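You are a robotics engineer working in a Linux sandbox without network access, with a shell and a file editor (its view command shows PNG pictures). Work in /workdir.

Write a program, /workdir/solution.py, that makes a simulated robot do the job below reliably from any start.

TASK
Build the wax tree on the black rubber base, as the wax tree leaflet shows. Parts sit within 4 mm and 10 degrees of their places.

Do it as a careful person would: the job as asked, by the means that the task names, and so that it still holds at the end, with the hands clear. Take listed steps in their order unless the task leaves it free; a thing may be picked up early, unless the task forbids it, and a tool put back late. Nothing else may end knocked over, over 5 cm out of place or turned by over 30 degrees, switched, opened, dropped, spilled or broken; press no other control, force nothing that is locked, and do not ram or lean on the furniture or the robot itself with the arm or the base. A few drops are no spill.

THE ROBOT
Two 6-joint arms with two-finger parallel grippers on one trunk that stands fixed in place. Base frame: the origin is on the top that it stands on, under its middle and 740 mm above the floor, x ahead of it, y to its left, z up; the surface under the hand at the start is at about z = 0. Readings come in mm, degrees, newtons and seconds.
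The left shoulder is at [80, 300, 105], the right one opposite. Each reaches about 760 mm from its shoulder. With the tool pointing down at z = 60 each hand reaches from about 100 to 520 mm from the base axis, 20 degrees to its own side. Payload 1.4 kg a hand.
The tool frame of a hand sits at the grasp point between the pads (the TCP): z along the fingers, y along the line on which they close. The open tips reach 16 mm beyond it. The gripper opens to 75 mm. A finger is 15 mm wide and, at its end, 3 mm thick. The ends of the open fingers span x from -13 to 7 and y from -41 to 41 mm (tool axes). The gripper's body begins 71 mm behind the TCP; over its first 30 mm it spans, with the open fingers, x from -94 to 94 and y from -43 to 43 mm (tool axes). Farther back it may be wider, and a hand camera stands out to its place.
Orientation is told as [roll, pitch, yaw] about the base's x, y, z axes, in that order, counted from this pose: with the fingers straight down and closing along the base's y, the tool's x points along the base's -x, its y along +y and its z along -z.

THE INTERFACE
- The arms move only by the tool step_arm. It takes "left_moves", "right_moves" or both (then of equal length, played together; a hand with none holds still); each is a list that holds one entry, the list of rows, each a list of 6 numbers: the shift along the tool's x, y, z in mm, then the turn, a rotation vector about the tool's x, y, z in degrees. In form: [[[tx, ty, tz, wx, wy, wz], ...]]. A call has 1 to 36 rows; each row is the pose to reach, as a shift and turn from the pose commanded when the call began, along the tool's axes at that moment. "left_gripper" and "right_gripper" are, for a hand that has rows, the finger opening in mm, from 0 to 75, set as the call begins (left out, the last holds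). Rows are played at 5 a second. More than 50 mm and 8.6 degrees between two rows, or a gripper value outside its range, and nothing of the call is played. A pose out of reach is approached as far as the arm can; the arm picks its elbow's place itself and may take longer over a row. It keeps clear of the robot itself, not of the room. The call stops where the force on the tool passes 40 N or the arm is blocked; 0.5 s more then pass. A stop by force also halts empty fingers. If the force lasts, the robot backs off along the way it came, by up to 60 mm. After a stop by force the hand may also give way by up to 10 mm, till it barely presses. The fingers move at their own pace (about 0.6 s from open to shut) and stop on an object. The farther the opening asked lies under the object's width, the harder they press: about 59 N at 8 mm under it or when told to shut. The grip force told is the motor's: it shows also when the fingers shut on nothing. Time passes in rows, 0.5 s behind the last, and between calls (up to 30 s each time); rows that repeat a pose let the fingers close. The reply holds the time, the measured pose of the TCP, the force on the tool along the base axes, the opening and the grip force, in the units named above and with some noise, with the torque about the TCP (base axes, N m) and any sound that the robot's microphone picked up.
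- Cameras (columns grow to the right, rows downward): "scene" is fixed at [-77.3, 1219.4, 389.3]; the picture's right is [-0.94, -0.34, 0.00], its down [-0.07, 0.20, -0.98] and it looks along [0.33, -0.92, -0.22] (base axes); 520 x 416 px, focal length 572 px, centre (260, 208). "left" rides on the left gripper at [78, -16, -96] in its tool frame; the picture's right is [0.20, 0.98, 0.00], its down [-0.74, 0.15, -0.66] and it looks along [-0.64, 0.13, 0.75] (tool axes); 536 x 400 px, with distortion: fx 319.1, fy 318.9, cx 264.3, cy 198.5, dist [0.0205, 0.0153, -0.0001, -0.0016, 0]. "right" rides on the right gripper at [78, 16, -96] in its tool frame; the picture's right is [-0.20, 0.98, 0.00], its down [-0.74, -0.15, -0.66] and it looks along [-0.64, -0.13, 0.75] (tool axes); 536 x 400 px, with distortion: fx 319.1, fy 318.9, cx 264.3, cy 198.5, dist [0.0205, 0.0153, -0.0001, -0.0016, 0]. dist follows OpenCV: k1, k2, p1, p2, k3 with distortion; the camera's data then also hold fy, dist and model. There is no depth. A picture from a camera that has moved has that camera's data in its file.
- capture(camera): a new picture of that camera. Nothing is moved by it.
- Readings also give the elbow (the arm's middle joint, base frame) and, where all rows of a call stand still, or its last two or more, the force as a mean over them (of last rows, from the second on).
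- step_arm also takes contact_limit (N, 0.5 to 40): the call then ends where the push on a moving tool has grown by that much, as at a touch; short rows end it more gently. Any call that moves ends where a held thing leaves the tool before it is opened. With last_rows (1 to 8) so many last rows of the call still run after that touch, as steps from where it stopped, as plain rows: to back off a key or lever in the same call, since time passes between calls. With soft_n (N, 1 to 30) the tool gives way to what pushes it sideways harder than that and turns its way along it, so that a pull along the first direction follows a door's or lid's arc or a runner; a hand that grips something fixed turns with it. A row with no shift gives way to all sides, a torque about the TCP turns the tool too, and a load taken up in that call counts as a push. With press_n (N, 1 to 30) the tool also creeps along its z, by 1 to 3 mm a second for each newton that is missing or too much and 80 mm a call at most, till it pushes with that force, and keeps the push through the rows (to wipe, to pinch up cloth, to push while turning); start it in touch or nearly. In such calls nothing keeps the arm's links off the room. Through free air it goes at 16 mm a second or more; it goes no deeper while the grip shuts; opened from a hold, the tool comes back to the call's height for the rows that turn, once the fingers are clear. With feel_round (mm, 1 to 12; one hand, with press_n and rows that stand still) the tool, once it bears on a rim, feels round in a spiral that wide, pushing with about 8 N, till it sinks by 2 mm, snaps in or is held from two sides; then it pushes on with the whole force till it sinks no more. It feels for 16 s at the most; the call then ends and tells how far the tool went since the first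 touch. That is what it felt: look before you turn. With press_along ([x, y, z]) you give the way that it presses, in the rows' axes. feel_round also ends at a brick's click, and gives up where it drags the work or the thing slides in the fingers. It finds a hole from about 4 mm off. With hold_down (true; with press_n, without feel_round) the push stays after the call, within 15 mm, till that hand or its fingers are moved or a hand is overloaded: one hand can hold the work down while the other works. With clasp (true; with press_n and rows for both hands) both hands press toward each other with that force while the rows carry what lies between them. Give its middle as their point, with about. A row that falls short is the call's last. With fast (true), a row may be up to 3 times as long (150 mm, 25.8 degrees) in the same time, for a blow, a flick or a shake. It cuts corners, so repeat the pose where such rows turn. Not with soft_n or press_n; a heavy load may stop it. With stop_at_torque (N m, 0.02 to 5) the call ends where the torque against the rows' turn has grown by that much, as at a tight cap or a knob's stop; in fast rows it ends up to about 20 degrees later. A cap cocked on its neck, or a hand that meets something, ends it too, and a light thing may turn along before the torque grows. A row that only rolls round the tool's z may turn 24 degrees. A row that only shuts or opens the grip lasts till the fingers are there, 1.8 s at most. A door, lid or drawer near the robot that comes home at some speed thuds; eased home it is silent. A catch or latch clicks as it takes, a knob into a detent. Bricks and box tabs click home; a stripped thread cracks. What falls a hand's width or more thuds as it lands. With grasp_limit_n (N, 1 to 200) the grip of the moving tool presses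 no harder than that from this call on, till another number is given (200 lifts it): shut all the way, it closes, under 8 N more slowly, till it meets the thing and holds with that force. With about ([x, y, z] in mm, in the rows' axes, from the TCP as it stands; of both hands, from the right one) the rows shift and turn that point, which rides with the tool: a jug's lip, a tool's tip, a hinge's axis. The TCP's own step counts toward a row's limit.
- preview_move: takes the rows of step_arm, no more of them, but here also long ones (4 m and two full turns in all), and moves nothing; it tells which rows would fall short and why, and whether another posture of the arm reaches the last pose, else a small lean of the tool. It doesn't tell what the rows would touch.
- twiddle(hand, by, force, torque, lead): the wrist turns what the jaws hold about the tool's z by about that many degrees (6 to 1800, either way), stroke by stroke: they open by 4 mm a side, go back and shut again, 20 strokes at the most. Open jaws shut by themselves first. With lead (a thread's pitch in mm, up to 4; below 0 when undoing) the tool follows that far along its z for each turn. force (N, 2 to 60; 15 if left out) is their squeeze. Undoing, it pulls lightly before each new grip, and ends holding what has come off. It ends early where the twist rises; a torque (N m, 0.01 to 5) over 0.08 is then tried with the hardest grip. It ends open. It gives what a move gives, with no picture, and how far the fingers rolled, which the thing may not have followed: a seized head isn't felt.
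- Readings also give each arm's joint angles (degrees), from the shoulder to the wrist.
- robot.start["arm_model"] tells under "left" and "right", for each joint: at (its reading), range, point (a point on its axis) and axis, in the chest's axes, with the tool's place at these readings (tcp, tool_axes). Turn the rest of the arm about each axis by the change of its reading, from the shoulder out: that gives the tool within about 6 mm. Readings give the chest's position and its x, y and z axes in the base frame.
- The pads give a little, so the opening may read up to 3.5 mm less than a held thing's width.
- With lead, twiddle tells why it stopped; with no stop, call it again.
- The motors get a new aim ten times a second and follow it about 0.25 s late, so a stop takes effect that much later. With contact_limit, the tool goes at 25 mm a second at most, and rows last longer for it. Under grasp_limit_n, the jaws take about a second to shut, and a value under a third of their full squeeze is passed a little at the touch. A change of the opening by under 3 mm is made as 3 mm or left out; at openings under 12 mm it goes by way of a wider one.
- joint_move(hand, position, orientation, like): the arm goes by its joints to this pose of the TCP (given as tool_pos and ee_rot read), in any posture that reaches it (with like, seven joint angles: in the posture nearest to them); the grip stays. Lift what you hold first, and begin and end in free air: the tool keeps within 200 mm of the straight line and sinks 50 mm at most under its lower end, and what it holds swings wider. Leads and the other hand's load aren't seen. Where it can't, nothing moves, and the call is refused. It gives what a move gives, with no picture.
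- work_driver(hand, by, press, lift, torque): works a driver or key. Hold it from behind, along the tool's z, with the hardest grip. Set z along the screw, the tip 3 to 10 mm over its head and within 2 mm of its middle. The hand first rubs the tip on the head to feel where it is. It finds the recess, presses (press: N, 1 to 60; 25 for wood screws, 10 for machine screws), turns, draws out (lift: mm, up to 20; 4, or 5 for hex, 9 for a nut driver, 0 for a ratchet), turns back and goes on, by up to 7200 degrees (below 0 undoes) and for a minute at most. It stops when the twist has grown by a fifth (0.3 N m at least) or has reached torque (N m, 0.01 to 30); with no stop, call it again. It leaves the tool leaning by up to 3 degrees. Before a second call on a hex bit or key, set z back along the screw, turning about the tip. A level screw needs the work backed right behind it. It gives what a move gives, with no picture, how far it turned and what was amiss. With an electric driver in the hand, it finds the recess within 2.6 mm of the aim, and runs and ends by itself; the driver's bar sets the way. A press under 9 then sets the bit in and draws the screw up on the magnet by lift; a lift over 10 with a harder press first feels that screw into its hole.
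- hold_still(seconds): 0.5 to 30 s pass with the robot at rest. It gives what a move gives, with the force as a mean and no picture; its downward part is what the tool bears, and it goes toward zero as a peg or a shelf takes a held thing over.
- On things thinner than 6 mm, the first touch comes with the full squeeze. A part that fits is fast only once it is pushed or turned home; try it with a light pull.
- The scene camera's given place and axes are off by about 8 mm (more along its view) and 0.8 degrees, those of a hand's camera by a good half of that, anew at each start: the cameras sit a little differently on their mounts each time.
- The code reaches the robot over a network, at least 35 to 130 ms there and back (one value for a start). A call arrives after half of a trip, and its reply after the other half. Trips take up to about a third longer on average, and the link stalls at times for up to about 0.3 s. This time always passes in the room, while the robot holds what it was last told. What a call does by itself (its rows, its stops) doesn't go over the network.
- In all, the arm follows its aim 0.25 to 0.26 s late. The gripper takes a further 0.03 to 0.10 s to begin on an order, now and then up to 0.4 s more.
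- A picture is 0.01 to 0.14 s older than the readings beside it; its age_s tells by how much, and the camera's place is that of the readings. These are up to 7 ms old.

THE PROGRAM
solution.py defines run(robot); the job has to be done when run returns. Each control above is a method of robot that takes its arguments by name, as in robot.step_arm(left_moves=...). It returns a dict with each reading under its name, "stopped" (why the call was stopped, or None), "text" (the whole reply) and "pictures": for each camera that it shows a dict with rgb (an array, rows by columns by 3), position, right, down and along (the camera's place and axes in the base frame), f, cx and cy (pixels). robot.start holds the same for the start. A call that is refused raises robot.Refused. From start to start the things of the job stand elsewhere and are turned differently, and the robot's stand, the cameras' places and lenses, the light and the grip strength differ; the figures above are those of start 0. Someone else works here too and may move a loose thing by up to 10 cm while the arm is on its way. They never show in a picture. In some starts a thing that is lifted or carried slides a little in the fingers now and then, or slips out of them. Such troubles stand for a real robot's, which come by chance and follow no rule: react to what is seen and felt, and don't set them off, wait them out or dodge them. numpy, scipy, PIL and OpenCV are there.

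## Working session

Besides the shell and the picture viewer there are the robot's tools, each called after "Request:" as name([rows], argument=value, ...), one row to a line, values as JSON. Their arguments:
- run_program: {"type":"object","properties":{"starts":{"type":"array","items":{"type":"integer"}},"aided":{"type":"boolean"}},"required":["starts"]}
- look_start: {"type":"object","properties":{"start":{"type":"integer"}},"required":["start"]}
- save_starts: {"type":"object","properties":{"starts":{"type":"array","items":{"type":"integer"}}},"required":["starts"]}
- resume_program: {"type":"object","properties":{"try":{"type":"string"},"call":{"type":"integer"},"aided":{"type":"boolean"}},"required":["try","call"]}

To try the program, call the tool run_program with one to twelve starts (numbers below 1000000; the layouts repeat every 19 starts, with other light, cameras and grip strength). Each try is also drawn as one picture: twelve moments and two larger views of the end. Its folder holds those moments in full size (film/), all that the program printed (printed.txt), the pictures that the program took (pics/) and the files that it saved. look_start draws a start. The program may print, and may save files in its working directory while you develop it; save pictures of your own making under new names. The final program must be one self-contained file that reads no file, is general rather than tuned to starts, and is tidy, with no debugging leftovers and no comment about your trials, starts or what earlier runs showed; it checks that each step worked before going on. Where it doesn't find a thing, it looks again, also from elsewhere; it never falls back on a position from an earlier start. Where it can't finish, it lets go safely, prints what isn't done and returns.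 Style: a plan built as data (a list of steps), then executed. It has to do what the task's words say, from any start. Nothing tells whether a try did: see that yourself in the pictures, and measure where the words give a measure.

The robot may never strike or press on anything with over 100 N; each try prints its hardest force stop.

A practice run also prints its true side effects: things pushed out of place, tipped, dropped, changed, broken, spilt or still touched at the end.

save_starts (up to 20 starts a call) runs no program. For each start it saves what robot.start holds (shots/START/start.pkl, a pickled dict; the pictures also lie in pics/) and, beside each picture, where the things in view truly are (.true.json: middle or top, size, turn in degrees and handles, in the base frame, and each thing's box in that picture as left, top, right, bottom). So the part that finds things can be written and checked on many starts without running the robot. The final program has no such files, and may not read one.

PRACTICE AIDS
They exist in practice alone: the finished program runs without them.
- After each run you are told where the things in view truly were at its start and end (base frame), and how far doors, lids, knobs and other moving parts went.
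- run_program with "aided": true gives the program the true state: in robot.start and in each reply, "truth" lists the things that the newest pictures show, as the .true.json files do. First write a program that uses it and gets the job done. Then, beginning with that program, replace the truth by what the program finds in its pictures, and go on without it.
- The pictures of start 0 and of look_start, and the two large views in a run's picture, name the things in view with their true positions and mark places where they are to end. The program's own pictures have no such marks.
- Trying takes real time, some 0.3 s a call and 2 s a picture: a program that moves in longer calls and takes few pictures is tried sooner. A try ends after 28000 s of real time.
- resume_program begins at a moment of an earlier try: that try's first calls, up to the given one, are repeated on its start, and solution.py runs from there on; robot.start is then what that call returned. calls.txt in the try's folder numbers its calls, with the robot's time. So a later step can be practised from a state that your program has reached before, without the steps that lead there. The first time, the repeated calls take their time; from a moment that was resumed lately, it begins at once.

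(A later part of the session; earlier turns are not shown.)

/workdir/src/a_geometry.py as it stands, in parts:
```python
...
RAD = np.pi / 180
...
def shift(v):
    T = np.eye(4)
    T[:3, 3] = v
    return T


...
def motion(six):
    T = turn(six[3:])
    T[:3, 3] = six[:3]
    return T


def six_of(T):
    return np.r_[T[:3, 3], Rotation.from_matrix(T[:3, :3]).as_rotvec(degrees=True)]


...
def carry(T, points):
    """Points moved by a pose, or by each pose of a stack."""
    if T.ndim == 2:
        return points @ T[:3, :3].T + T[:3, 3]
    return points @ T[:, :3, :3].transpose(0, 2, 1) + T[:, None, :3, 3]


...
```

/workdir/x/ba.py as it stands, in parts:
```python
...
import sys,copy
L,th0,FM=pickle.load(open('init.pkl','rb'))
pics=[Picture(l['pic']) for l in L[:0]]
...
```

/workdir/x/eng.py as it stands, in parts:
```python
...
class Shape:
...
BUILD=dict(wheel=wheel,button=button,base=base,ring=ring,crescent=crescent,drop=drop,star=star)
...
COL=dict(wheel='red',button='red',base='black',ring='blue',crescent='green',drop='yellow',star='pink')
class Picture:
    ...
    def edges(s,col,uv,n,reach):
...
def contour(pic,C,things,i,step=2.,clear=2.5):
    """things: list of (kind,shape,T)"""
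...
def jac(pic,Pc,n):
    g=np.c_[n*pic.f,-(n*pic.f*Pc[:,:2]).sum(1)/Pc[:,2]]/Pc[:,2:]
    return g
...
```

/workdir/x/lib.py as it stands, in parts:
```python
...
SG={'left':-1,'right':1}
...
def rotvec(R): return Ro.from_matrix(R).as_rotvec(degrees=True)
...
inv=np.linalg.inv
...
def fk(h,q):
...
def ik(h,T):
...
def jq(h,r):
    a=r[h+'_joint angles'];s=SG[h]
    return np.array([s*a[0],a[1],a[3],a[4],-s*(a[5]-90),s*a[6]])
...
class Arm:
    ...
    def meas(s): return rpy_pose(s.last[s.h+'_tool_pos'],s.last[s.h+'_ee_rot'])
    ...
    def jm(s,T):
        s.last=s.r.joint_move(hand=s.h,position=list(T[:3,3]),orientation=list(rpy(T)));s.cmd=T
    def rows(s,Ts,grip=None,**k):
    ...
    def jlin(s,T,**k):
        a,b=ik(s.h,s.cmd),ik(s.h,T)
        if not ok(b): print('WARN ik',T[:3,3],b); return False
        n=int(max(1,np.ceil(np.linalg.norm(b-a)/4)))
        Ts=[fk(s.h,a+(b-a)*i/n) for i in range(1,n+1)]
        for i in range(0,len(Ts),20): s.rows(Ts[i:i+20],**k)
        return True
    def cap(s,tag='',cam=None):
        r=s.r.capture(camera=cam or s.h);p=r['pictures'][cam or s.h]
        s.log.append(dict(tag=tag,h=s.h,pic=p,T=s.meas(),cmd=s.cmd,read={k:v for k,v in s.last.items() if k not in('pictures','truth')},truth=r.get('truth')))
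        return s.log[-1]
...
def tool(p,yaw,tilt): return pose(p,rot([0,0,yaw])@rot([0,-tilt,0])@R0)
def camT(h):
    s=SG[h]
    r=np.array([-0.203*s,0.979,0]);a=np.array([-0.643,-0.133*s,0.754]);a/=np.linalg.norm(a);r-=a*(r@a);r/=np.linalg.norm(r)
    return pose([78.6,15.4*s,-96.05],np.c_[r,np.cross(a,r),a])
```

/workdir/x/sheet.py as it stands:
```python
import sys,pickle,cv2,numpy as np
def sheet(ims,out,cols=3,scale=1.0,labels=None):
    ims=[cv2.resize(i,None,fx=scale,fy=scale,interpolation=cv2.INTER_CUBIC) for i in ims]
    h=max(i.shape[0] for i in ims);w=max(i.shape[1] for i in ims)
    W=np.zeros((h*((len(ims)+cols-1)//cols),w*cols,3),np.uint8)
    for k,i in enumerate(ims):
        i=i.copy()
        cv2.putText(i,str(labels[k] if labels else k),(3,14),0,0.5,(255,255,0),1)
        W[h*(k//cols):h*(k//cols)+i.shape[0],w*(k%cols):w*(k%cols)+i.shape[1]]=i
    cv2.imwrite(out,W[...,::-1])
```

```bash
cd /workdir/x; cat > armfit.py <<'E'
from eng import *
import lib
from scipy.optimize import least_squares
V,TT,PAR,INT=pickle.load(open('ba.pkl','rb'))
def told(l):
    p=l['pic'];T=shift(p['position']);u,_,vt=np.linalg.svd(np.c_[p['right'],p['down'],p['along']]);T[:3,:3]=u@vt;return T
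def grav(h,q):
    # potential of point masses -> torques
    def U(q):
        T=lib.fk(h,q);a=np.radians(q)
        e=264*np.cos(a[1]);w=e+252*np.cos(a[1]+a[2]-.24);g=carry(T,np.array([-40,0,-95.]))[2]-105;w5=w+74*np.cos(a[1]+a[2]+a[3])
        return 9.81e-3*(1.4*e/2+1.0*(e+w)/2+.45*(w+w5)/2+.4*w5+.75*g)
    return np.array([(U(q+.01*e)-U(q-.01*e))/.02/RAD for e in np.eye(6)])
out={}
for key in INT:
    h=key[1];W=[l for l in V if (l['run'],l['h'])==key]
    d=np.array([six_of(inv(lib.camT(h))@inv(l['T'])@told(l)) for l in W]);M=lib.camT(h)@motion(d.mean(0))
    print(key,'cam',np.array2string(six_of(M),precision=3),d.std(0))
    for l in W:
        l['qj']=lib.ik(h,told(l)@inv(M));l['tau']=grav(h,l['qj']);l['dq']=l['qj']-lib.ik(h,l['cmd'])
    print(' q noise cam-vs-joint',np.std([l['qj']-lib.jq(h,l['read']) for l in W],0),'tool-vs-joint',np.std([lib.ik(h,l['T'])-lib.jq(h,l['read']) for l in W],0))
    def res(x,raw=False):
        r=[]
        for l in W:
            q=l['qj']+x[6:12]-x[12:18]*l['tau']-x[18:24]*np.tanh(l['tau']/.05)+x[24:30]*np.tanh(l['dq']/.3)
            e=six_of(inv(l['C'])@motion(x[30:36])@lib.fk(h,q)@M@motion(x[:6]))
            S=np.linalg.inv(l['info']+1e-4*np.eye(6))+np.diag([.3]*3+[.1]*3)**2
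            r.append(e if raw else np.linalg.solve(np.linalg.cholesky(S),e))
        return np.array(r) if raw else np.r_[np.ravel(r),x/np.r_[[3]*3,[.3]*3,[2]*6,[2]*6,[1]*12,[.3]*3,[.05]*3]]
    s=least_squares(res,np.zeros(36),loss='soft_l1')
    print(s.x.reshape(-1,6));r=res(s.x,True);print(' res',1.48*np.median(abs(r),0),'chi',np.sqrt(np.mean(s.fun**2)))
    out[key]=(M,s.x,[{k:l[k] for k in('qj','tau','dq','C','info','tag')} for l in W])
pickle.dump(out,open('arm.pkl','wb'))
E
export OMP_NUM_THREADS=1 OPENBLAS_NUM_THREADS=1; time python3 armfit.py
```

```text
(0, 'left') cam [ 78.874 -15.427 -95.944 -34.358 -27.942  74.724] [0.15 0.17 0.14 0.04 0.03 0.03]
 q noise cam-vs-joint [0.04 0.04 0.04 0.04 0.02 0.04] tool-vs-joint [0.04 0.05 0.07 0.06 0.04 0.05]
[[-1.34  5.98 -3.41  0.09 -0.38 -0.35]
 [-1.15  0.1  -0.13 -1.84  1.16 -4.89]
 [ 0.    0.05 -0.    0.33  1.    0.03]
 [-0.    0.03 -0.03  0.1   0.05  0.15]
 [ 0.2   0.03  0.03  0.05  0.09  0.07]
 [-2.83  0.49 -0.21 -0.04 -0.63  0.84]]
 res [0.24 0.29 0.24 0.08 0.05 0.04] chi 1.4823334528478924
(0, 'right') cam [ 78.088  15.294 -97.325 -29.512 -36.243  96.845] [0.17 0.2  0.17 0.04 0.04 0.02]
 q noise cam-vs-joint [0.03 0.05 0.05 0.04 0.03 0.04] tool-vs-joint [0.04 0.05 0.07 0.06 0.04 0.05]
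[[-0.02 -0.48  5.94  0.16  0.38  0.2 ]
 [-0.4   0.39 -0.02 -0.06  0.58 -1.93]
 [ 0.    0.04  0.1   0.13  1.05 -0.03]
 [ 0.    0.1  -0.01  0.15 -0.05 -0.17]
 [ 0.19  0.06 -0.01  0.    0.09  0.08]
 [ 2.64  0.22 -0.16 -0.03 -0.91  0.17]]
 res [0.26 0.29 0.33 0.06 0.06 0.07] chi 2.0175857194913824
(19, 'left') cam [ 78.703 -15.384 -96.101 -34.324 -27.989  74.7  ] [0.18 0.17 0.15 0.04 0.04 0.03]
 q noise cam-vs-joint [0.03 0.04 0.05 0.04 0.04 0.04] tool-vs-joint [0.03 0.05 0.06 0.05 0.05 0.05]
[[ 0.97  1.26  7.3   0.06  0.38  0.13]
 [-1.29  0.16 -0.1  -1.91  1.19 -5.12]
 [ 0.    0.04 -0.    0.29  0.56  0.04]
 [ 0.    0.04 -0.02  0.1   0.07  0.2 ]
 [ 0.19  0.03  0.03  0.05  0.09  0.07]
 [-2.28  0.53 -0.26 -0.01 -0.62  0.97]]
 res [0.25 0.19 0.18 0.06 0.06 0.04] chi 1.1704732875692438
(19, 'right') cam [ 78.027  15.37  -97.377 -29.465 -36.273  96.825] [0.14 0.15 0.15 0.05 0.04 0.03]
 q noise cam-vs-joint [0.03 0.04 0.05 0.05 0.03 0.03] tool-vs-joint [0.04 0.05 0.06 0.05 0.06 0.05]
[[ 2.04 -5.23 -1.48  0.03  0.19  0.05]
 [-0.22  0.21  0.11  0.13  0.56 -1.59]
 [-0.    0.04  0.05  0.25  0.37 -0.02]
 [ 0.    0.05  0.03  0.14  0.07 -0.13]
 [ 0.23  0.07  0.    0.01  0.09  0.09]
 [ 3.76  0.08 -0.86 -0.   -0.87  0.1 ]]
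 res [0.29 0.28 0.23 0.07 0.05 0.07] chi 2.6439946739983062
real	1m7.300s
user	1m7.017s
sys	0m0.188s
```

```bash
cd /workdir; cat > solution.py <<'E'
import sys; sys.path.insert(0,'/workdir/x')
from lib import *
def run(robot):
    log=[];rec=[]
    for h,T in(('left',tool([360,110,100],-45,20)),('right',tool([370,-120,100],50,20))):
        A=Arm(robot,h,log);home=tool([330,-300*SG[h],150],0,10)
        A.jm(home);A.jlin(T);q=ik(h,T);sg=np.array([1,1,-1,1,1,1])
        seq=list(np.arange(1,26)*.1)+list(2.5-np.arange(1,41)*.1)+list(-1.5+np.arange(1,16)*.3)+[3]*3
        for i,d in enumerate(seq):
            A.rows([fk(h,q+sg*d)]);rec.append((h,'ramp',q+sg*d,A.meas(),jq(h,A.last),A.last[h+'_contact_force']))
            if i%2==0 and h=='left': A.cap()
        rng=np.random.default_rng(1)
        for k in range(24):
            n=(1,3,8)[k%3]
            qa=q+rng.normal(size=6);s=rng.choice([-1,1],6)
            A.rows([fk(h,qa-s*1.5)]*2,fast=True)
            A.rows([fk(h,qa-s*1.5+s*3*(i+1)/n) for i in range(n)],fast=True);rec.append((h,n,qa+s*1.5,A.meas(),jq(h,A.last),s))
            A.rows([A.cmd]);rec.append((h,-n,qa+s*1.5,A.meas(),jq(h,A.last),s))
        A.jlin(home)
    pickle.dump((log,rec),open('log.pkl','wb'))
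    print('\n'*60+' '*3000)
E
```

```text
(no output)
```

Request:
run_program(starts=[19], aided=true)

```text
start 19: the program ran to its end; ended at 292 s after 358 calls; force stops 0; side effects: none; picture: runs/009_start19/film.png
truly, at the start (base frame, mm): rubber sprue base middle [385.0, 41.0, 13.0], turned 142.0 degrees; wax sprue button middle [147.0, 178.0, 21.0], turned -57.0 degrees; wax runner wheel middle [281.0, 267.0, 29.0], turned -57.0 degrees; wax ring pattern middle [292.0, -172.0, 24.0], turned -96.0 degrees; wax ring pattern middle [338.0, -177.0, 24.0], turned -96.0 degrees; wax ring pattern middle [384.0, -181.0, 24.0], turned -96.0 degrees; wax ring pattern middle [430.0, -186.0, 24.0], turned -96.0 degrees; wax ring pattern middle [475.0, -190.0, 24.0], turned -96.0 degrees; wax runner wheel middle [416.0, 433.0, 29.0], turned -86.0 degrees; wax crescent pattern middle [297.0, -122.0, 20.0], turned -96.0 degrees; wax crescent pattern middle [343.0, -127.0, 20.0], turned -96.0 degrees; wax crescent pattern middle [389.0, -132.0, 20.0], turned -96.0 degrees; wax crescent pattern middle [435.0, -136.0, 20.0], turned -96.0 degrees; wax crescent pattern middle [480.0, -141.0, 20.0], turned -96.0 degrees; wax runner wheel middle [419.0, 335.0, 29.0], turned -81.0 degrees; wax drop pattern middle [244.0, 166.0, 24.0], turned -87.0 degrees
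truly, at the end (base frame, mm): rubber sprue base middle [385.0, 41.0, 13.0], turned 142.0 degrees; wax sprue button middle [147.0, 178.0, 21.0], turned -57.0 degrees; wax runner wheel middle [281.0, 267.0, 29.0], turned -57.0 degrees; wax ring pattern middle [292.0, -172.0, 24.0], turned -96.0 degrees; wax ring pattern middle [338.0, -177.0, 24.0], turned -96.0 degrees; wax ring pattern middle [384.0, -181.0, 24.0], turned -96.0 degrees; wax ring pattern middle [430.0, -186.0, 24.0], turned -96.0 degrees; wax ring pattern middle [475.0, -190.0, 24.0], turned -96.0 degrees; wax runner wheel middle [416.0, 433.0, 29.0], turned -86.0 degrees; wax crescent pattern middle [297.0, -122.0, 20.0], turned -96.0 degrees; wax crescent pattern middle [343.0, -127.0, 20.0], turned -96.0 degrees; wax crescent pattern middle [389.0, -132.0, 20.0], turned -96.0 degrees; wax crescent pattern middle [435.0, -136.0, 20.0], turned -96.0 degrees; wax crescent pattern middle [480.0, -141.0, 20.0], turned -96.0 degrees; wax runner wheel middle [419.0, 335.0, 29.0], turned -81.0 degrees; wax drop pattern middle [244.0, 166.0, 24.0], turned -87.0 degrees
```

```bash
cd /workdir/x; python3 -c "import matplotlib" ; cat > fr.py <<'E'
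from eng import *
import lib
log,rec=pickle.load(open('../runs/009_start19/log.pkl','rb'))
def fuse(h,T,q):
    F=lib.fk(h,q);J=np.array([six_of(inv(F)@lib.fk(h,q+.01*e))/.01 for e in np.eye(6)]).T
    W=np.diag(1/np.array([.1]*3+[.04]*3)**2)
    return q+np.linalg.solve(J.T@W@J+np.eye(6)/.03**2,J.T@W@six_of(inv(F)@T))
im=np.full((900,1800,3),255,np.uint8)
for hi,h in enumerate(('left','right')):
    R=[r for r in rec if r[0]==h and r[1]=='ramp'];c=np.array([r[2] for r in R]);q=np.array([fuse(h,r[3],r[4]) for r in R])
    for j in range(6):
        for i in range(len(R)):
            x=j*300+10+int(i*3.3);y0=hi*450+225
            cv2.circle(im,(x,int(y0-70*(c[i,j]-c[0,j]))),1,(0,0,255),-1);cv2.circle(im,(x,int(y0-70*(q[i,j]-c[0,j]))),2,(0,0,0),-1)
    for n in(1,-1,3,-3,8,-8):
        e=np.array([(r[2]-fuse(h,r[3],r[4]))*r[5] for r in rec if r[0]==h and r[1]==n]);print(h,n,e.mean(0),e.std(0))
cv2.imwrite('../v/a.png',im)
E
python3 fr.py
```

```text
left 1 [0.35 1.18 1.26 1.27 1.   1.14] [0.12 0.27 0.21 0.24 0.15 0.16]
left -1 [0.3  0.94 1.12 0.94 0.63 0.75] [0.1  0.28 0.17 0.21 0.15 0.11]
left 3 [0.49 1.2  0.83 1.13 0.85 0.97] [0.07 0.22 0.12 0.15 0.08 0.11]
left -3 [0.46 1.13 0.84 0.88 0.72 0.81] [0.07 0.22 0.12 0.22 0.07 0.19]
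left 8 [0.49 1.13 1.12 0.91 0.73 0.8 ] [0.08 0.22 0.24 0.15 0.1  0.13]
left -8 [0.46 1.12 1.1  0.82 0.64 0.67] [0.07 0.21 0.24 0.15 0.12 0.14]
right 1 [0.33 1.39 1.22 1.27 1.14 1.25] [0.08 0.27 0.39 0.15 0.14 0.07]
right -1 [0.25 1.2  0.97 0.89 0.73 0.87] [0.07 0.25 0.29 0.11 0.13 0.11]
right 3 [0.42 1.29 0.98 1.07 0.89 1.03] [0.06 0.23 0.24 0.13 0.15 0.12]
right -3 [0.41 1.2  0.88 0.81 0.72 0.85] [0.05 0.19 0.28 0.17 0.16 0.13]
right 8 [0.47 1.22 1.07 1.04 0.76 0.93] [0.07 0.24 0.36 0.14 0.12 0.13]
right -8 [0.44 1.19 1.03 0.97 0.64 0.88] [0.09 0.19 0.41 0.14 0.11 0.14]Traceback (most recent call last):
  File "<string>", line 1, in <module>
    import matplotlib
ModuleNotFoundError: No module named 'matplotlib'
```

View /workdir/v/a.png

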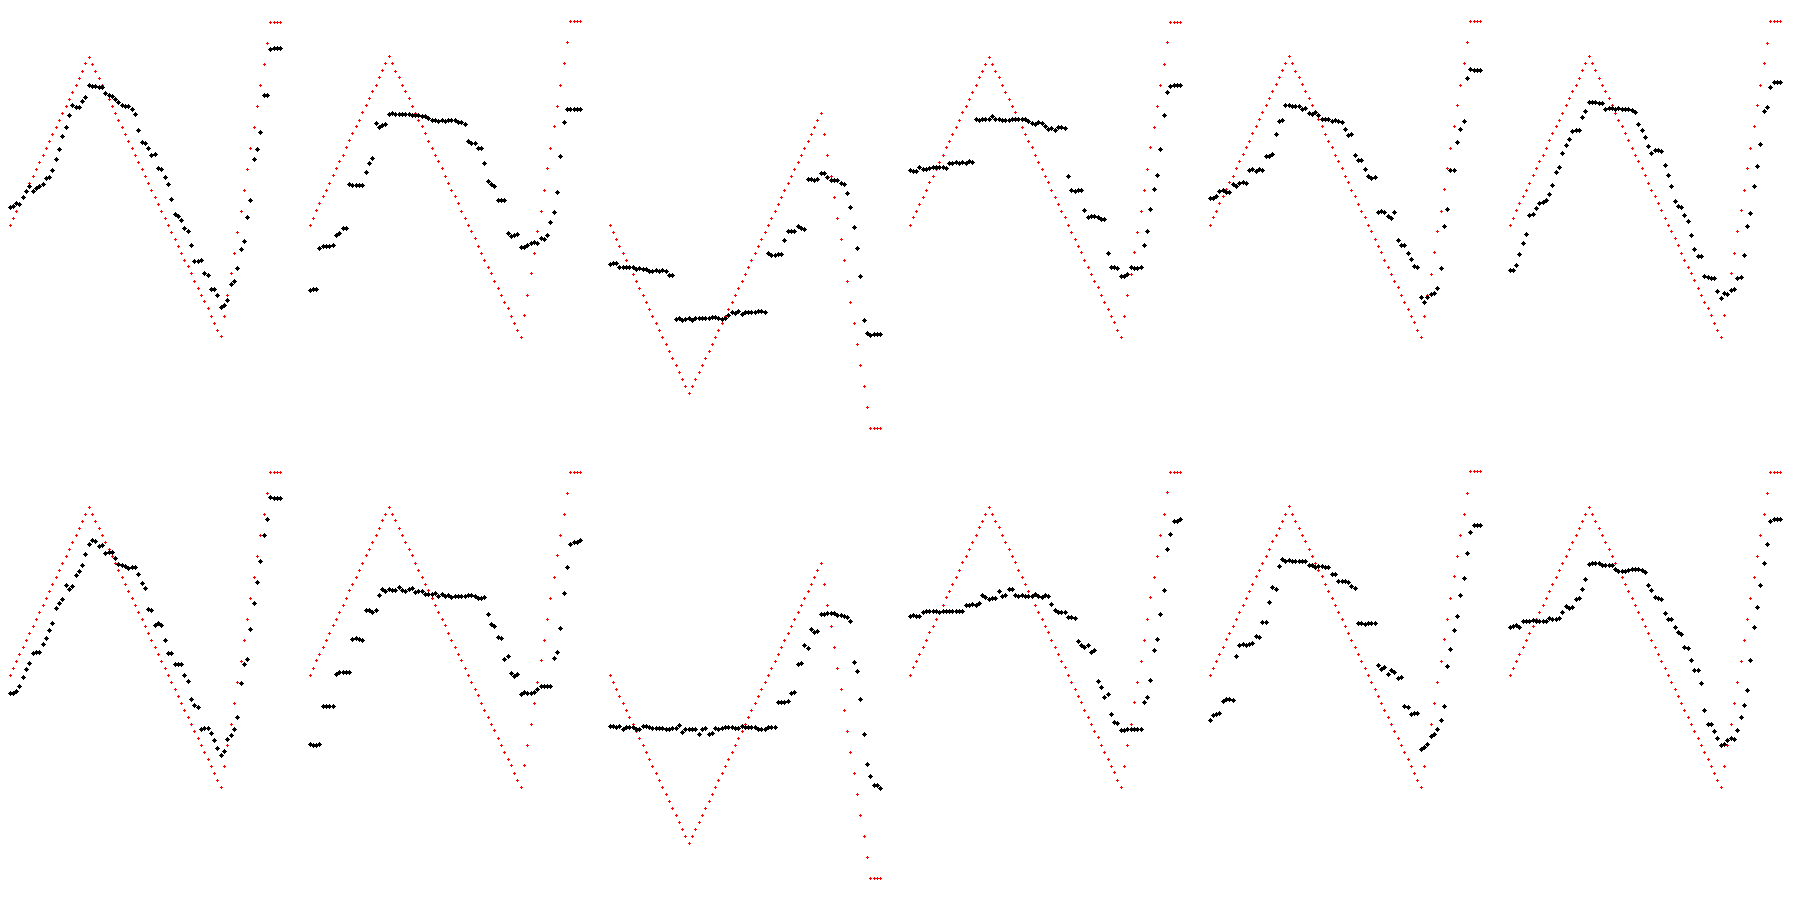

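```bash
cd /workdir; cat >> x/lib.py <<'E'
def six(T): return np.r_[T[:3,3],rotvec(T[:3,:3])]
def fuse(h,T,q):
    F=fk(h,q);J=np.array([six(inv(F)@fk(h,q+.01*e))/.01 for e in np.eye(6)]).T
    W=np.diag(1/np.array([.1]*3+[.04]*3)**2)
    return q+np.linalg.solve(J.T@W@J+np.eye(6)/.03**2,J.T@W@six(inv(F)@T))
E
cat > solution.py <<'E'
import sys; sys.path.insert(0,'/workdir/x')
from lib import *
def run(robot):
    rec=[];arms=[]
    for h,T in(('left',tool([360,110,110],-45,25)),('right',tool([350,-160,150],35,30))):
        A=Arm(robot,h,[]);home=tool([330,-300*SG[h],150],0,10)
        A.jm(home);A.jlin(T);A.q0=ik(h,T);arms.append(A)
    rng=np.random.default_rng(1)
    def play(qs,**k):
        for A,q in zip(arms,qs):
            k[A.h+'_moves']=[[[float(v) for v in six(inv(A.cmd)@fk(A.h,x))] for x in q]];A.cmd=fk(A.h,q[-1]);A.c=q[-1]
        r=robot.step_arm(**k)
        for A in arms: A.last=r;A.m=fuse(A.h,A.meas(),jq(A.h,r))
    play([[A.q0] for A in arms])
    for mode in(0,1,2):
        for k in range(100):
            qs=[];pre=[]
            for A in arms:
                s=np.where(rng.normal(size=6)*1.0>A.m-A.q0,1,-1);fr=np.array([.55,1.15,1.1,.9,.7,.8])
                a=s*fr*rng.uniform(.8,(2.1,2.5,1.7)[mode],6)
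                qs.append([A.m+x for x in([a,0*a],[-s*fr*.6,a,-s*fr*.6,0*a],[a,a,0*a])[mode]]);pre.append((A.m,A.c,a))
            t=arms[0].last['time_s'];play(qs)
            for A,p in zip(arms,pre): rec.append((A.h,mode,*p,A.m,A.c,A.last['time_s']-t))
    pickle.dump(rec,open('log.pkl','wb'))
    print('\n'*60+' '*3000)
E
```

```text
(no output)
```

Request:
run_program(starts=[5], aided=true)

```text
start 5: the program crashed; ended at 119 s after 117 calls; force stops 0; side effects: none; picture: runs/010_start5/film.png
truly, at the start (base frame, mm): rubber sprue base middle [339.0, -26.0, 13.0], turned 97.0 degrees; wax sprue button middle [128.0, -169.0, 21.0], turned 70.0 degrees; wax runner wheel middle [152.0, 191.0, 29.0], turned 18.0 degrees; wax ring pattern middle [257.0, -242.0, 24.0], turned -90.0 degrees; wax ring pattern middle [303.0, -242.0, 24.0], turned -90.0 degrees; wax ring pattern middle [349.0, -242.0, 24.0], turned -90.0 degrees; wax ring pattern middle [395.0, -242.0, 24.0], turned -90.0 degrees; wax ring pattern middle [441.0, -243.0, 24.0], turned -90.0 degrees; wax runner wheel middle [285.0, 278.0, 29.0], turned -67.0 degrees; wax crescent pattern middle [258.0, -192.0, 20.0], turned -90.0 degrees; wax crescent pattern middle [304.0, -192.0, 20.0], turned -90.0 degrees; wax crescent pattern middle [350.0, -192.0, 20.0], turned -90.0 degrees; wax crescent pattern middle [396.0, -192.0, 20.0], turned -90.0 degrees; wax crescent pattern middle [442.0, -193.0, 20.0], turned -90.0 degrees; wax runner wheel middle [489.0, 296.0, 29.0], turned -104.0 degrees; wax drop pattern middle [249.0, 126.0, 24.0], turned -89.0 degrees
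truly, at the end (base frame, mm): rubber sprue base middle [339.0, -26.0, 13.0], turned 97.0 degrees; wax sprue button middle [128.0, -169.0, 21.0], turned 70.0 degrees; wax runner wheel middle [152.0, 191.0, 29.0], turned 18.0 degrees; wax ring pattern middle [257.0, -242.0, 24.0], turned -90.0 degrees; wax ring pattern middle [303.0, -242.0, 24.0], turned -90.0 degrees; wax ring pattern middle [349.0, -242.0, 24.0], turned -90.0 degrees; wax ring pattern middle [395.0, -242.0, 24.0], turned -90.0 degrees; wax ring pattern middle [441.0, -243.0, 24.0], turned -90.0 degrees; wax runner wheel middle [285.0, 278.0, 29.0], turned -67.0 degrees; wax crescent pattern middle [258.0, -192.0, 20.0], turned -90.0 degrees; wax crescent pattern middle [304.0, -192.0, 20.0], turned -90.0 degrees; wax crescent pattern middle [350.0, -192.0, 20.0], turned -90.0 degrees; wax crescent pattern middle [396.0, -192.0, 20.0], turned -90.0 degrees; wax crescent pattern middle [442.0, -193.0, 20.0], turned -90.0 degrees; wax runner wheel middle [489.0, 296.0, 29.0], turned -104.0 degrees; wax drop pattern middle [249.0, 126.0, 24.0], turned -89.0 degrees
Traceback (most recent call last):
  File "solution.py", line 22, in run
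    t=arms[0].last['time_s'];play(qs)
                             ~~~~^^^^
  File "solution.py", line 12, in play
    r=robot.step_arm(**k)
Refused: row 2 steps farther than a row can; nothing moved
```

```bash
cd /workdir/x; cat > fr2.py <<'E'
from eng import *
import lib
rec=pickle.load(open('../runs/010_start5/log.pkl','rb'))
im=np.full((900,1800,3),255,np.uint8)
for h,mode,m0,c0,a,m1,c1,dt in rec:
    for j in range(6):
        x0=j*300+10;y0=mode*300+270
        cv2.line(im,(x0,y0),(x0+280,y0),(200,200,200));cv2.line(im,(x0+100,y0),(x0+100,y0-250),(200,200,200));cv2.line(im,(x0+200,y0),(x0+200,y0-125),(200,200,200))
        col={('left',1):(0,0,255),('left',-1):(0,160,255),('right',1):(255,0,0),('right',-1):(0,160,0)}[h,np.sign(a[j])]
        cv2.circle(im,(int(x0+100*abs(a[j])),int(y0-250*(m1-m0)[j]*np.sign(a[j]))),2,col,-1)
print([np.mean([r[-1] for r in rec if r[1]==m]) for m in range(3)])
cv2.imwrite('../v/a.png',im)
# stiffness from the force readings
L=pickle.load(open('../runs/005_start19/log.pkl','rb'))
D=[];Tq=[]
for l in L:
    h=l['h'];q=lib.fuse(h,l['T'],lib.jq(h,l['read']));F=lib.fk(h,q)
    J=np.array([six_of(inv(F)@lib.fk(h,q+.01*e))/.01 for e in np.eye(6)]).T
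    R=F[:3,:3];Tq.append(J[:3].T@R.T@l['read'][h+'_contact_force']/RAD/1000+J[3:].T@R.T@l['read'][h+'_moment']);D.append(q-lib.ik(h,l['cmd']))
D=np.array(D);Tq=np.array(Tq)
for j in range(6):
    p=np.polyfit(D[:,j],Tq[:,j],1);print(j,p[0]/RAD,p[1],np.std(Tq[:,j]-np.polyval(p,D[:,j])))
E
python3 fr2.py
```

```text
Traceback (most recent call last):
  File "/workdir/x/fr2.py", line 3, in <module>
    rec=pickle.load(open('../runs/010_start5/log.pkl','rb'))
                    ~~~~^^^^^^^^^^^^^^^^^^^^^^^^^^^^^^^^^^^
FileNotFoundError: [Errno 2] No such file or directory: '../runs/010_start5/log.pkl'
```

View /workdir/v/a.png

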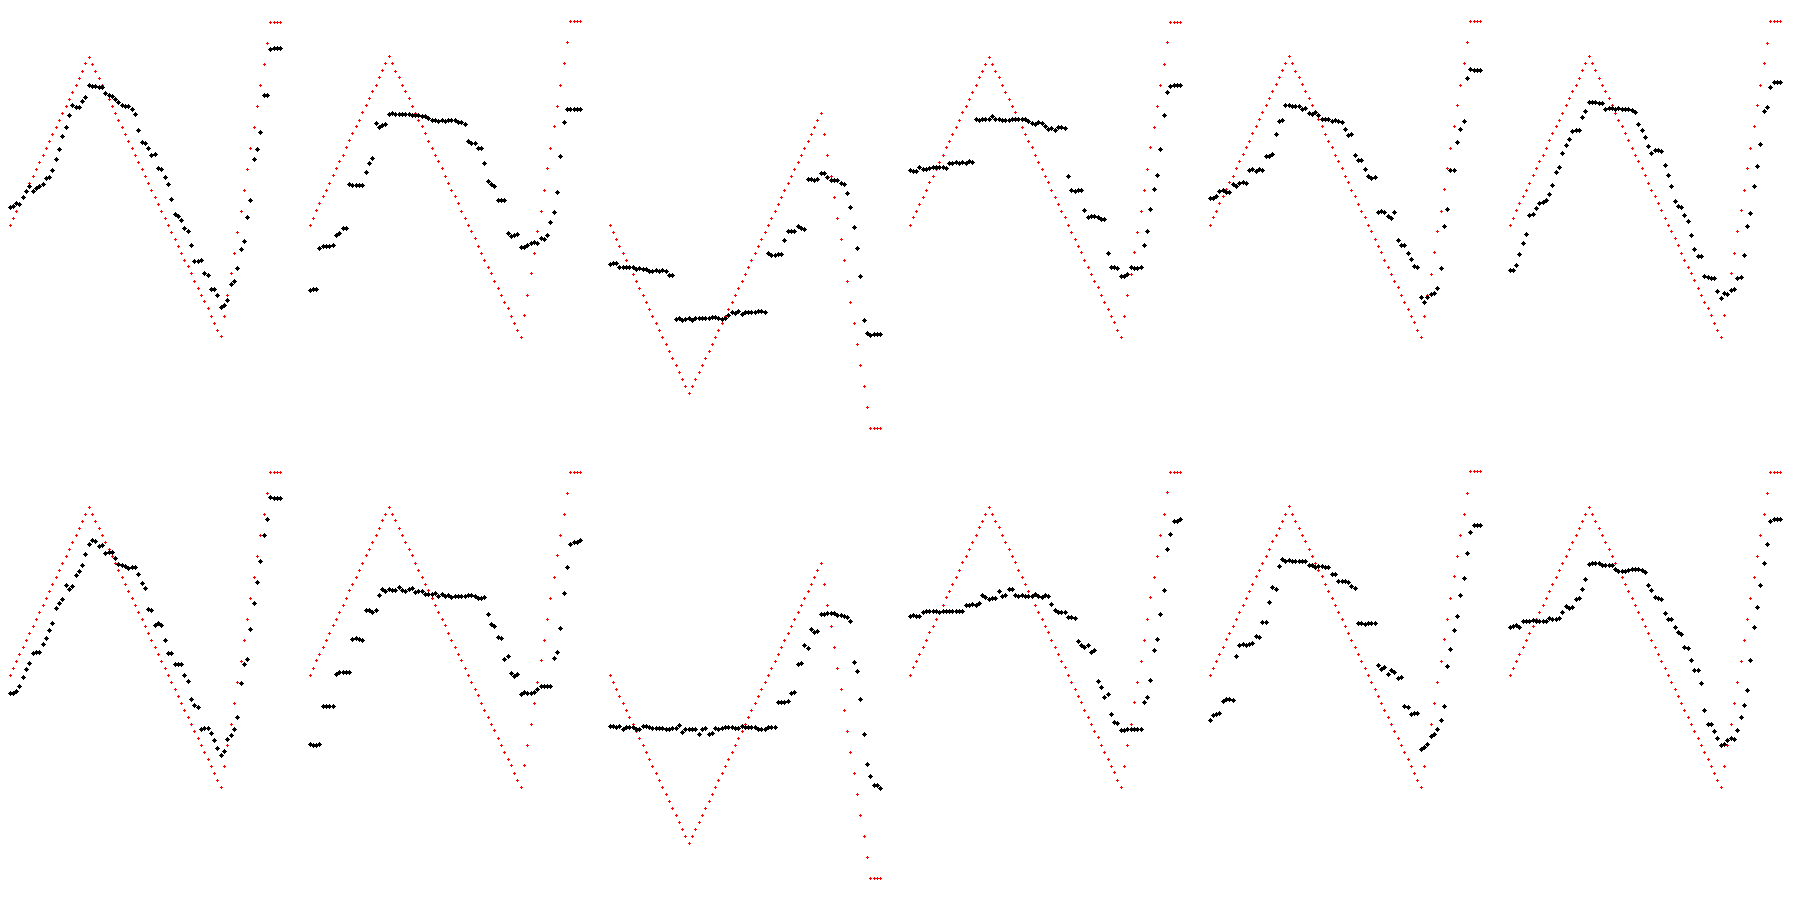

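```bash
cd /workdir; python3 - <<'E'
s=open('solution.py').read()
s=s.replace("(2.1,2.5,1.7)","(2.5,2.8,2.5)").replace("[a,a,0*a])","[a,0*a])").replace("play(qs)\n","play(qs,**({'fast':True} if mode else {}))\n").replace("(2.5,2.8,2.5)","(2.2,2.8,2.5)")
open('solution.py','w').write(s)
E
sed -i 's/010_start5/011_start5/' x/fr2.py
```

```text
(no output)
```

Request:
run_program(starts=[5], aided=true)

```text
start 5: the program ran to its end; ended at 339 s after 305 calls; force stops 0; side effects: none; picture: runs/011_start5/film.png
truly, at the start (base frame, mm): rubber sprue base middle [339.0, -26.0, 13.0], turned 97.0 degrees; wax sprue button middle [128.0, -169.0, 21.0], turned 70.0 degrees; wax runner wheel middle [152.0, 191.0, 29.0], turned 18.0 degrees; wax ring pattern middle [257.0, -242.0, 24.0], turned -90.0 degrees; wax ring pattern middle [303.0, -242.0, 24.0], turned -90.0 degrees; wax ring pattern middle [349.0, -242.0, 24.0], turned -90.0 degrees; wax ring pattern middle [395.0, -242.0, 24.0], turned -90.0 degrees; wax ring pattern middle [441.0, -243.0, 24.0], turned -90.0 degrees; wax runner wheel middle [285.0, 278.0, 29.0], turned -67.0 degrees; wax crescent pattern middle [258.0, -192.0, 20.0], turned -90.0 degrees; wax crescent pattern middle [304.0, -192.0, 20.0], turned -90.0 degrees; wax crescent pattern middle [350.0, -192.0, 20.0], turned -90.0 degrees; wax crescent pattern middle [396.0, -192.0, 20.0], turned -90.0 degrees; wax crescent pattern middle [442.0, -193.0, 20.0], turned -90.0 degrees; wax runner wheel middle [489.0, 296.0, 29.0], turned -104.0 degrees; wax drop pattern middle [249.0, 126.0, 24.0], turned -89.0 degrees
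truly, at the end (base frame, mm): rubber sprue base middle [339.0, -26.0, 13.0], turned 97.0 degrees; wax sprue button middle [128.0, -169.0, 21.0], turned 70.0 degrees; wax runner wheel middle [152.0, 191.0, 29.0], turned 18.0 degrees; wax ring pattern middle [257.0, -242.0, 24.0], turned -90.0 degrees; wax ring pattern middle [303.0, -242.0, 24.0], turned -90.0 degrees; wax ring pattern middle [349.0, -242.0, 24.0], turned -90.0 degrees; wax ring pattern middle [395.0, -242.0, 24.0], turned -90.0 degrees; wax ring pattern middle [441.0, -243.0, 24.0], turned -90.0 degrees; wax runner wheel middle [285.0, 278.0, 29.0], turned -67.0 degrees; wax crescent pattern middle [258.0, -192.0, 20.0], turned -90.0 degrees; wax crescent pattern middle [304.0, -192.0, 20.0], turned -90.0 degrees; wax crescent pattern middle [350.0, -192.0, 20.0], turned -90.0 degrees; wax crescent pattern middle [396.0, -192.0, 20.0], turned -90.0 degrees; wax crescent pattern middle [442.0, -193.0, 20.0], turned -90.0 degrees; wax runner wheel middle [489.0, 296.0, 29.0], turned -104.0 degrees; wax drop pattern middle [249.0, 126.0, 24.0], turned -89.0 degrees
```

```bash
cd /workdir/x; rm ../v/a.png; python3 fr2.py
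```

```text
[np.float64(0.975), np.float64(1.365), np.float64(0.966)]
0 20.903141710980268 0.034017428118843125 0.2143775159075799
1 -13.474596893253157 0.046597551190506056 0.31720154035010234
2 48.54625627399655 -0.0004484436244037588 0.38067805432668883
3 -31.731925609632228 0.08497967036548265 0.4909447940507188
4 -1.077257083466937 0.004963784050445839 0.10503024322358465
5 1.79525216936139 0.005787286556134238 0.07986948226443234
```

View /workdir/v/a.png

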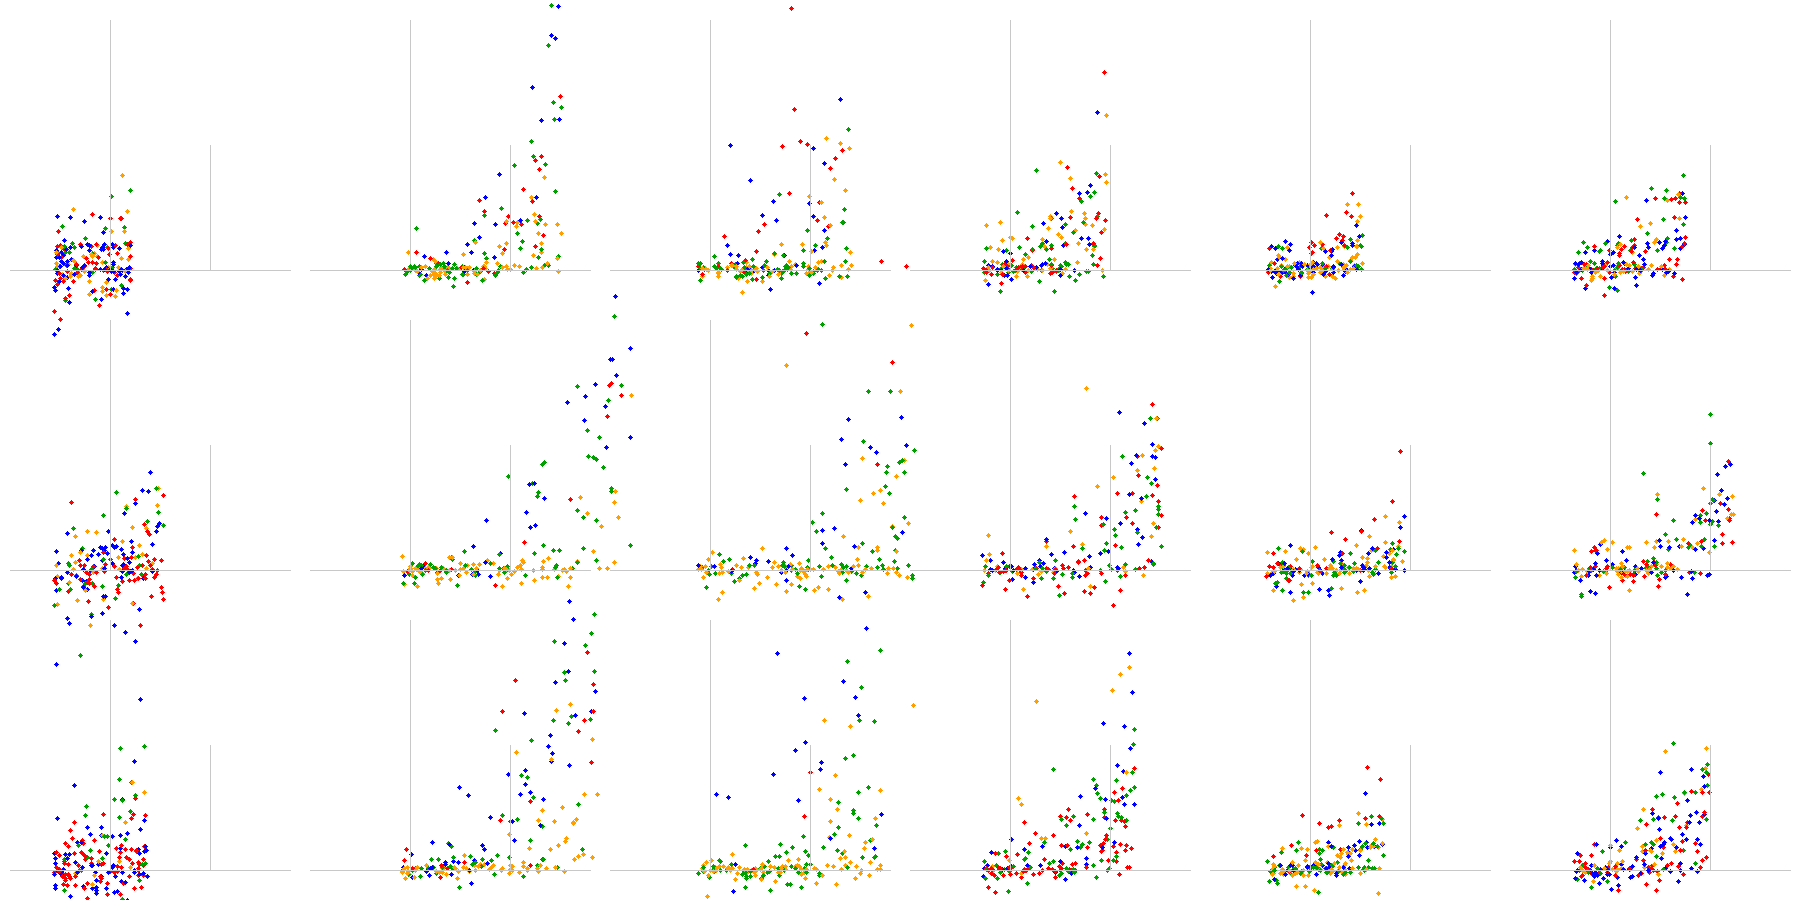

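```bash
cd /workdir/x; cat > link.py <<'E'
from eng import *
import lib,sys
from scipy.optimize import least_squares
V,TT,PAR,INT=pickle.load(open('ba.pkl','rb'));_,_,FM=pickle.load(open('init.pkl','rb'));del V,_
M,x,_=pickle.load(open('arm.pkl','rb'))[19,'left']
SH={k:Shape(BUILD[k](PAR[k])) for k in PAR};th=[(k,SH[k],T) for k,T in TT];key=(19,'left');fm=FM[key];h='left'
log,rec=pickle.load(open(sys.argv[1],'rb'))
cam=lambda q:motion(x[30:36])@lib.fk(h,q)@M@motion(x[:6])
out=[];o=x[6:12]+[0,.3,0,.4,0,0]
for l in log:
    pic=Picture(l['pic']);k=INT[key];pic.f=pic.f+k[0]+np.array([0,k[1]]);pic.c=pic.c+k[2:4]
    qr=lib.fuse(h,l['T'],lib.jq(h,l['read']));q=qr+o
    for reach in(5,3,2,2):
        C=cam(q);Jq=np.array([six_of(inv(C)@cam(q+.01*e))/.01 for e in np.eye(6)]).T
        A=np.eye(6)/.5**2;g=np.zeros(6)
        for i in range(len(th)):
            c=contour(pic,C,th,i,2.)
            if not c: continue
            P,n,uv,_,_=c;off,ok=pic.edges(COL[th[i][0]],uv,n,reach);ok&=fm[uv[:,1].astype(int),uv[:,0].astype(int)]==0;off-=k[5+(i==0)]
            Pc=carry(inv(C)@th[i][2],P);G=jac(pic,Pc,n);J=-np.c_[G,np.cross(Pc,G)*RAD]@Jq
            w=ok/(1+(off/(reach/4))**2)/.4**2;A+=J.T@(J*w[:,None]);g+=J.T@(w*off)
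        q=q+np.linalg.solve(A,g)
    out.append((lib.ik(h,l['cmd']),qr,q))
print(np.sqrt(np.diag(np.linalg.inv(A))))
c,r,t=np.array(out).transpose(1,0,2);pickle.dump((c,r,t),open('link.pkl','wb'))
d=t-r;d-=d.mean(0)
im=np.full((1080,1500,3),255,np.uint8);dx=1480/len(c)
for j in range(6):
    y0=j*180+90;cv2.line(im,(0,y0),(1500,y0),(200,200,200))
    for v,s,col in((c-r,30,(0,0,255)),(r-r.mean(0),float(sys.argv[2]),(0,0,0)),(d,200,(255,0,0)),(t-t.mean(0),float(sys.argv[2]),(0,160,0))):
        cv2.polylines(im,[np.c_[10+dx*np.arange(len(c)),y0-s*v[:,j]].astype(np.int32)],False,col)
cv2.imwrite('../v/a.png',im)
E
export OMP_NUM_THREADS=1 OPENBLAS_NUM_THREADS=1; python3 link.py ../runs/009_start19/log.pkl 40
```

```text
[0.03 0.06 0.08 0.08 0.05 0.03]
```

View /workdir/v/a.png

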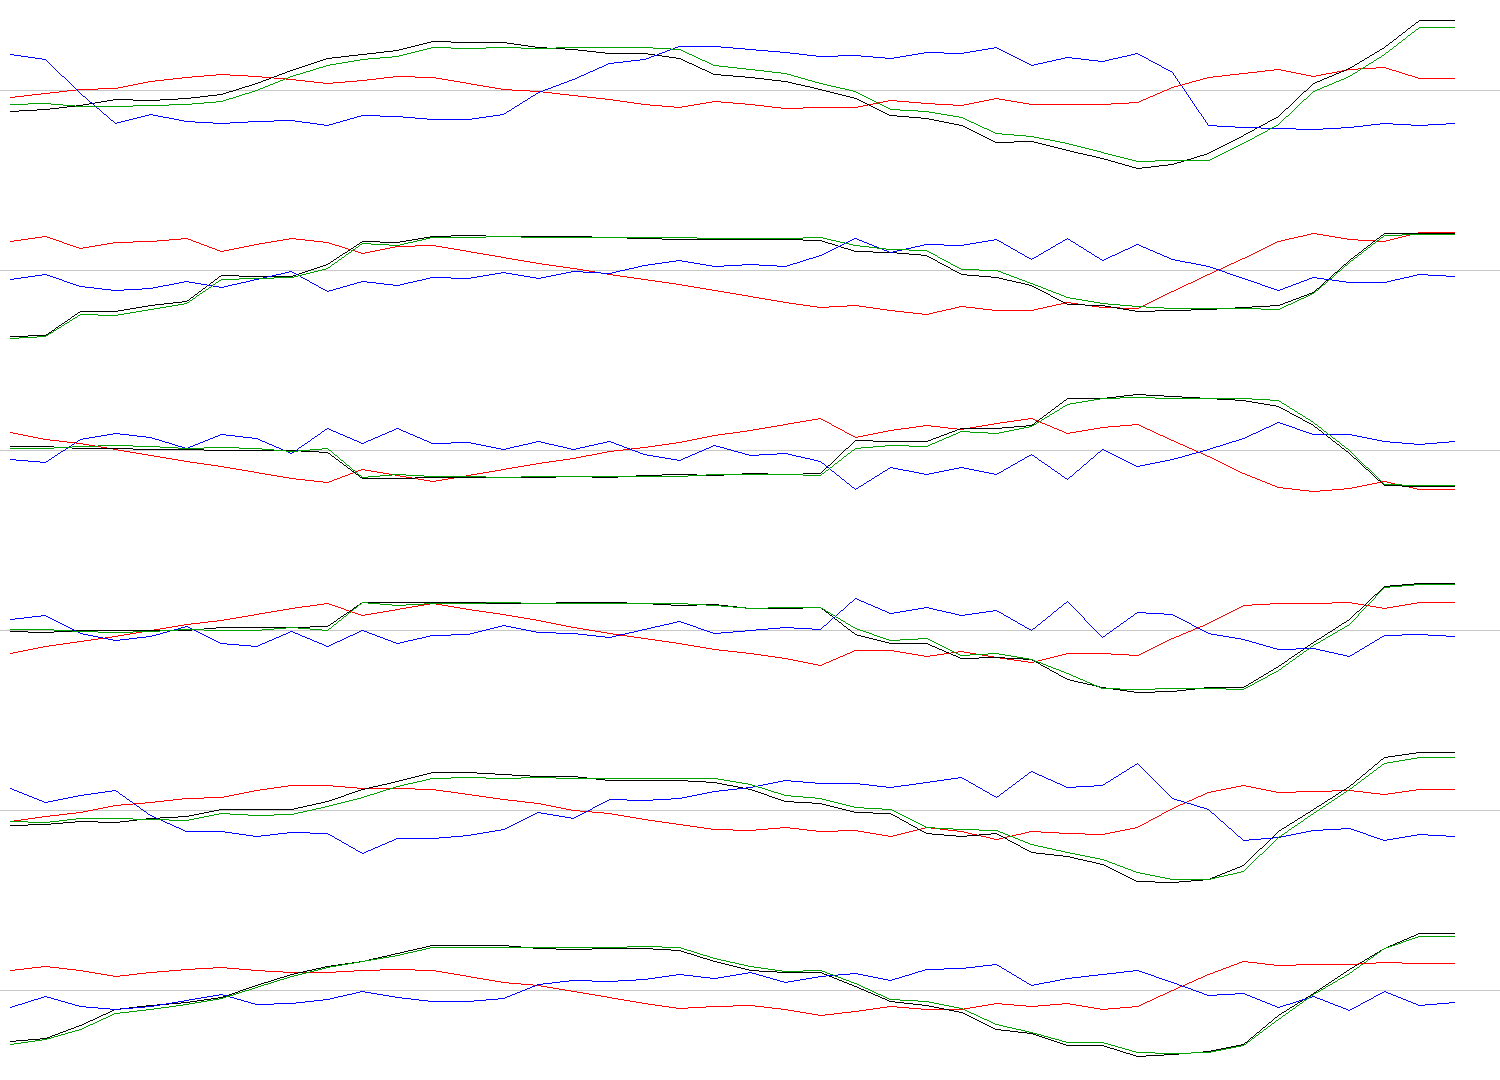

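```bash
cd /workdir; python3 -c "
import sys;sys.path.insert(0,'x')
from sheet import *
L=pickle.load(open('runs/008_start19/log.pkl','rb'))
g=lambda im:(255*(im/255.)**0.55).astype(np.uint8)
ims=[cv2.resize(g(L[i]['pic']['rgb']),None,fx=1.2,fy=1.2) for i in(19,23,42,52)]
ims+=[cv2.resize(g(L[i]['pic']['rgb'])[::-1,::-1][y:y+130,x:x+174],(643,480),interpolation=cv2.INTER_CUBIC) for i,x,y in((46,140,75),(24,150,180))]
sheet(ims,'v/a.png',3,1)
"
```

```text
(no output)
```

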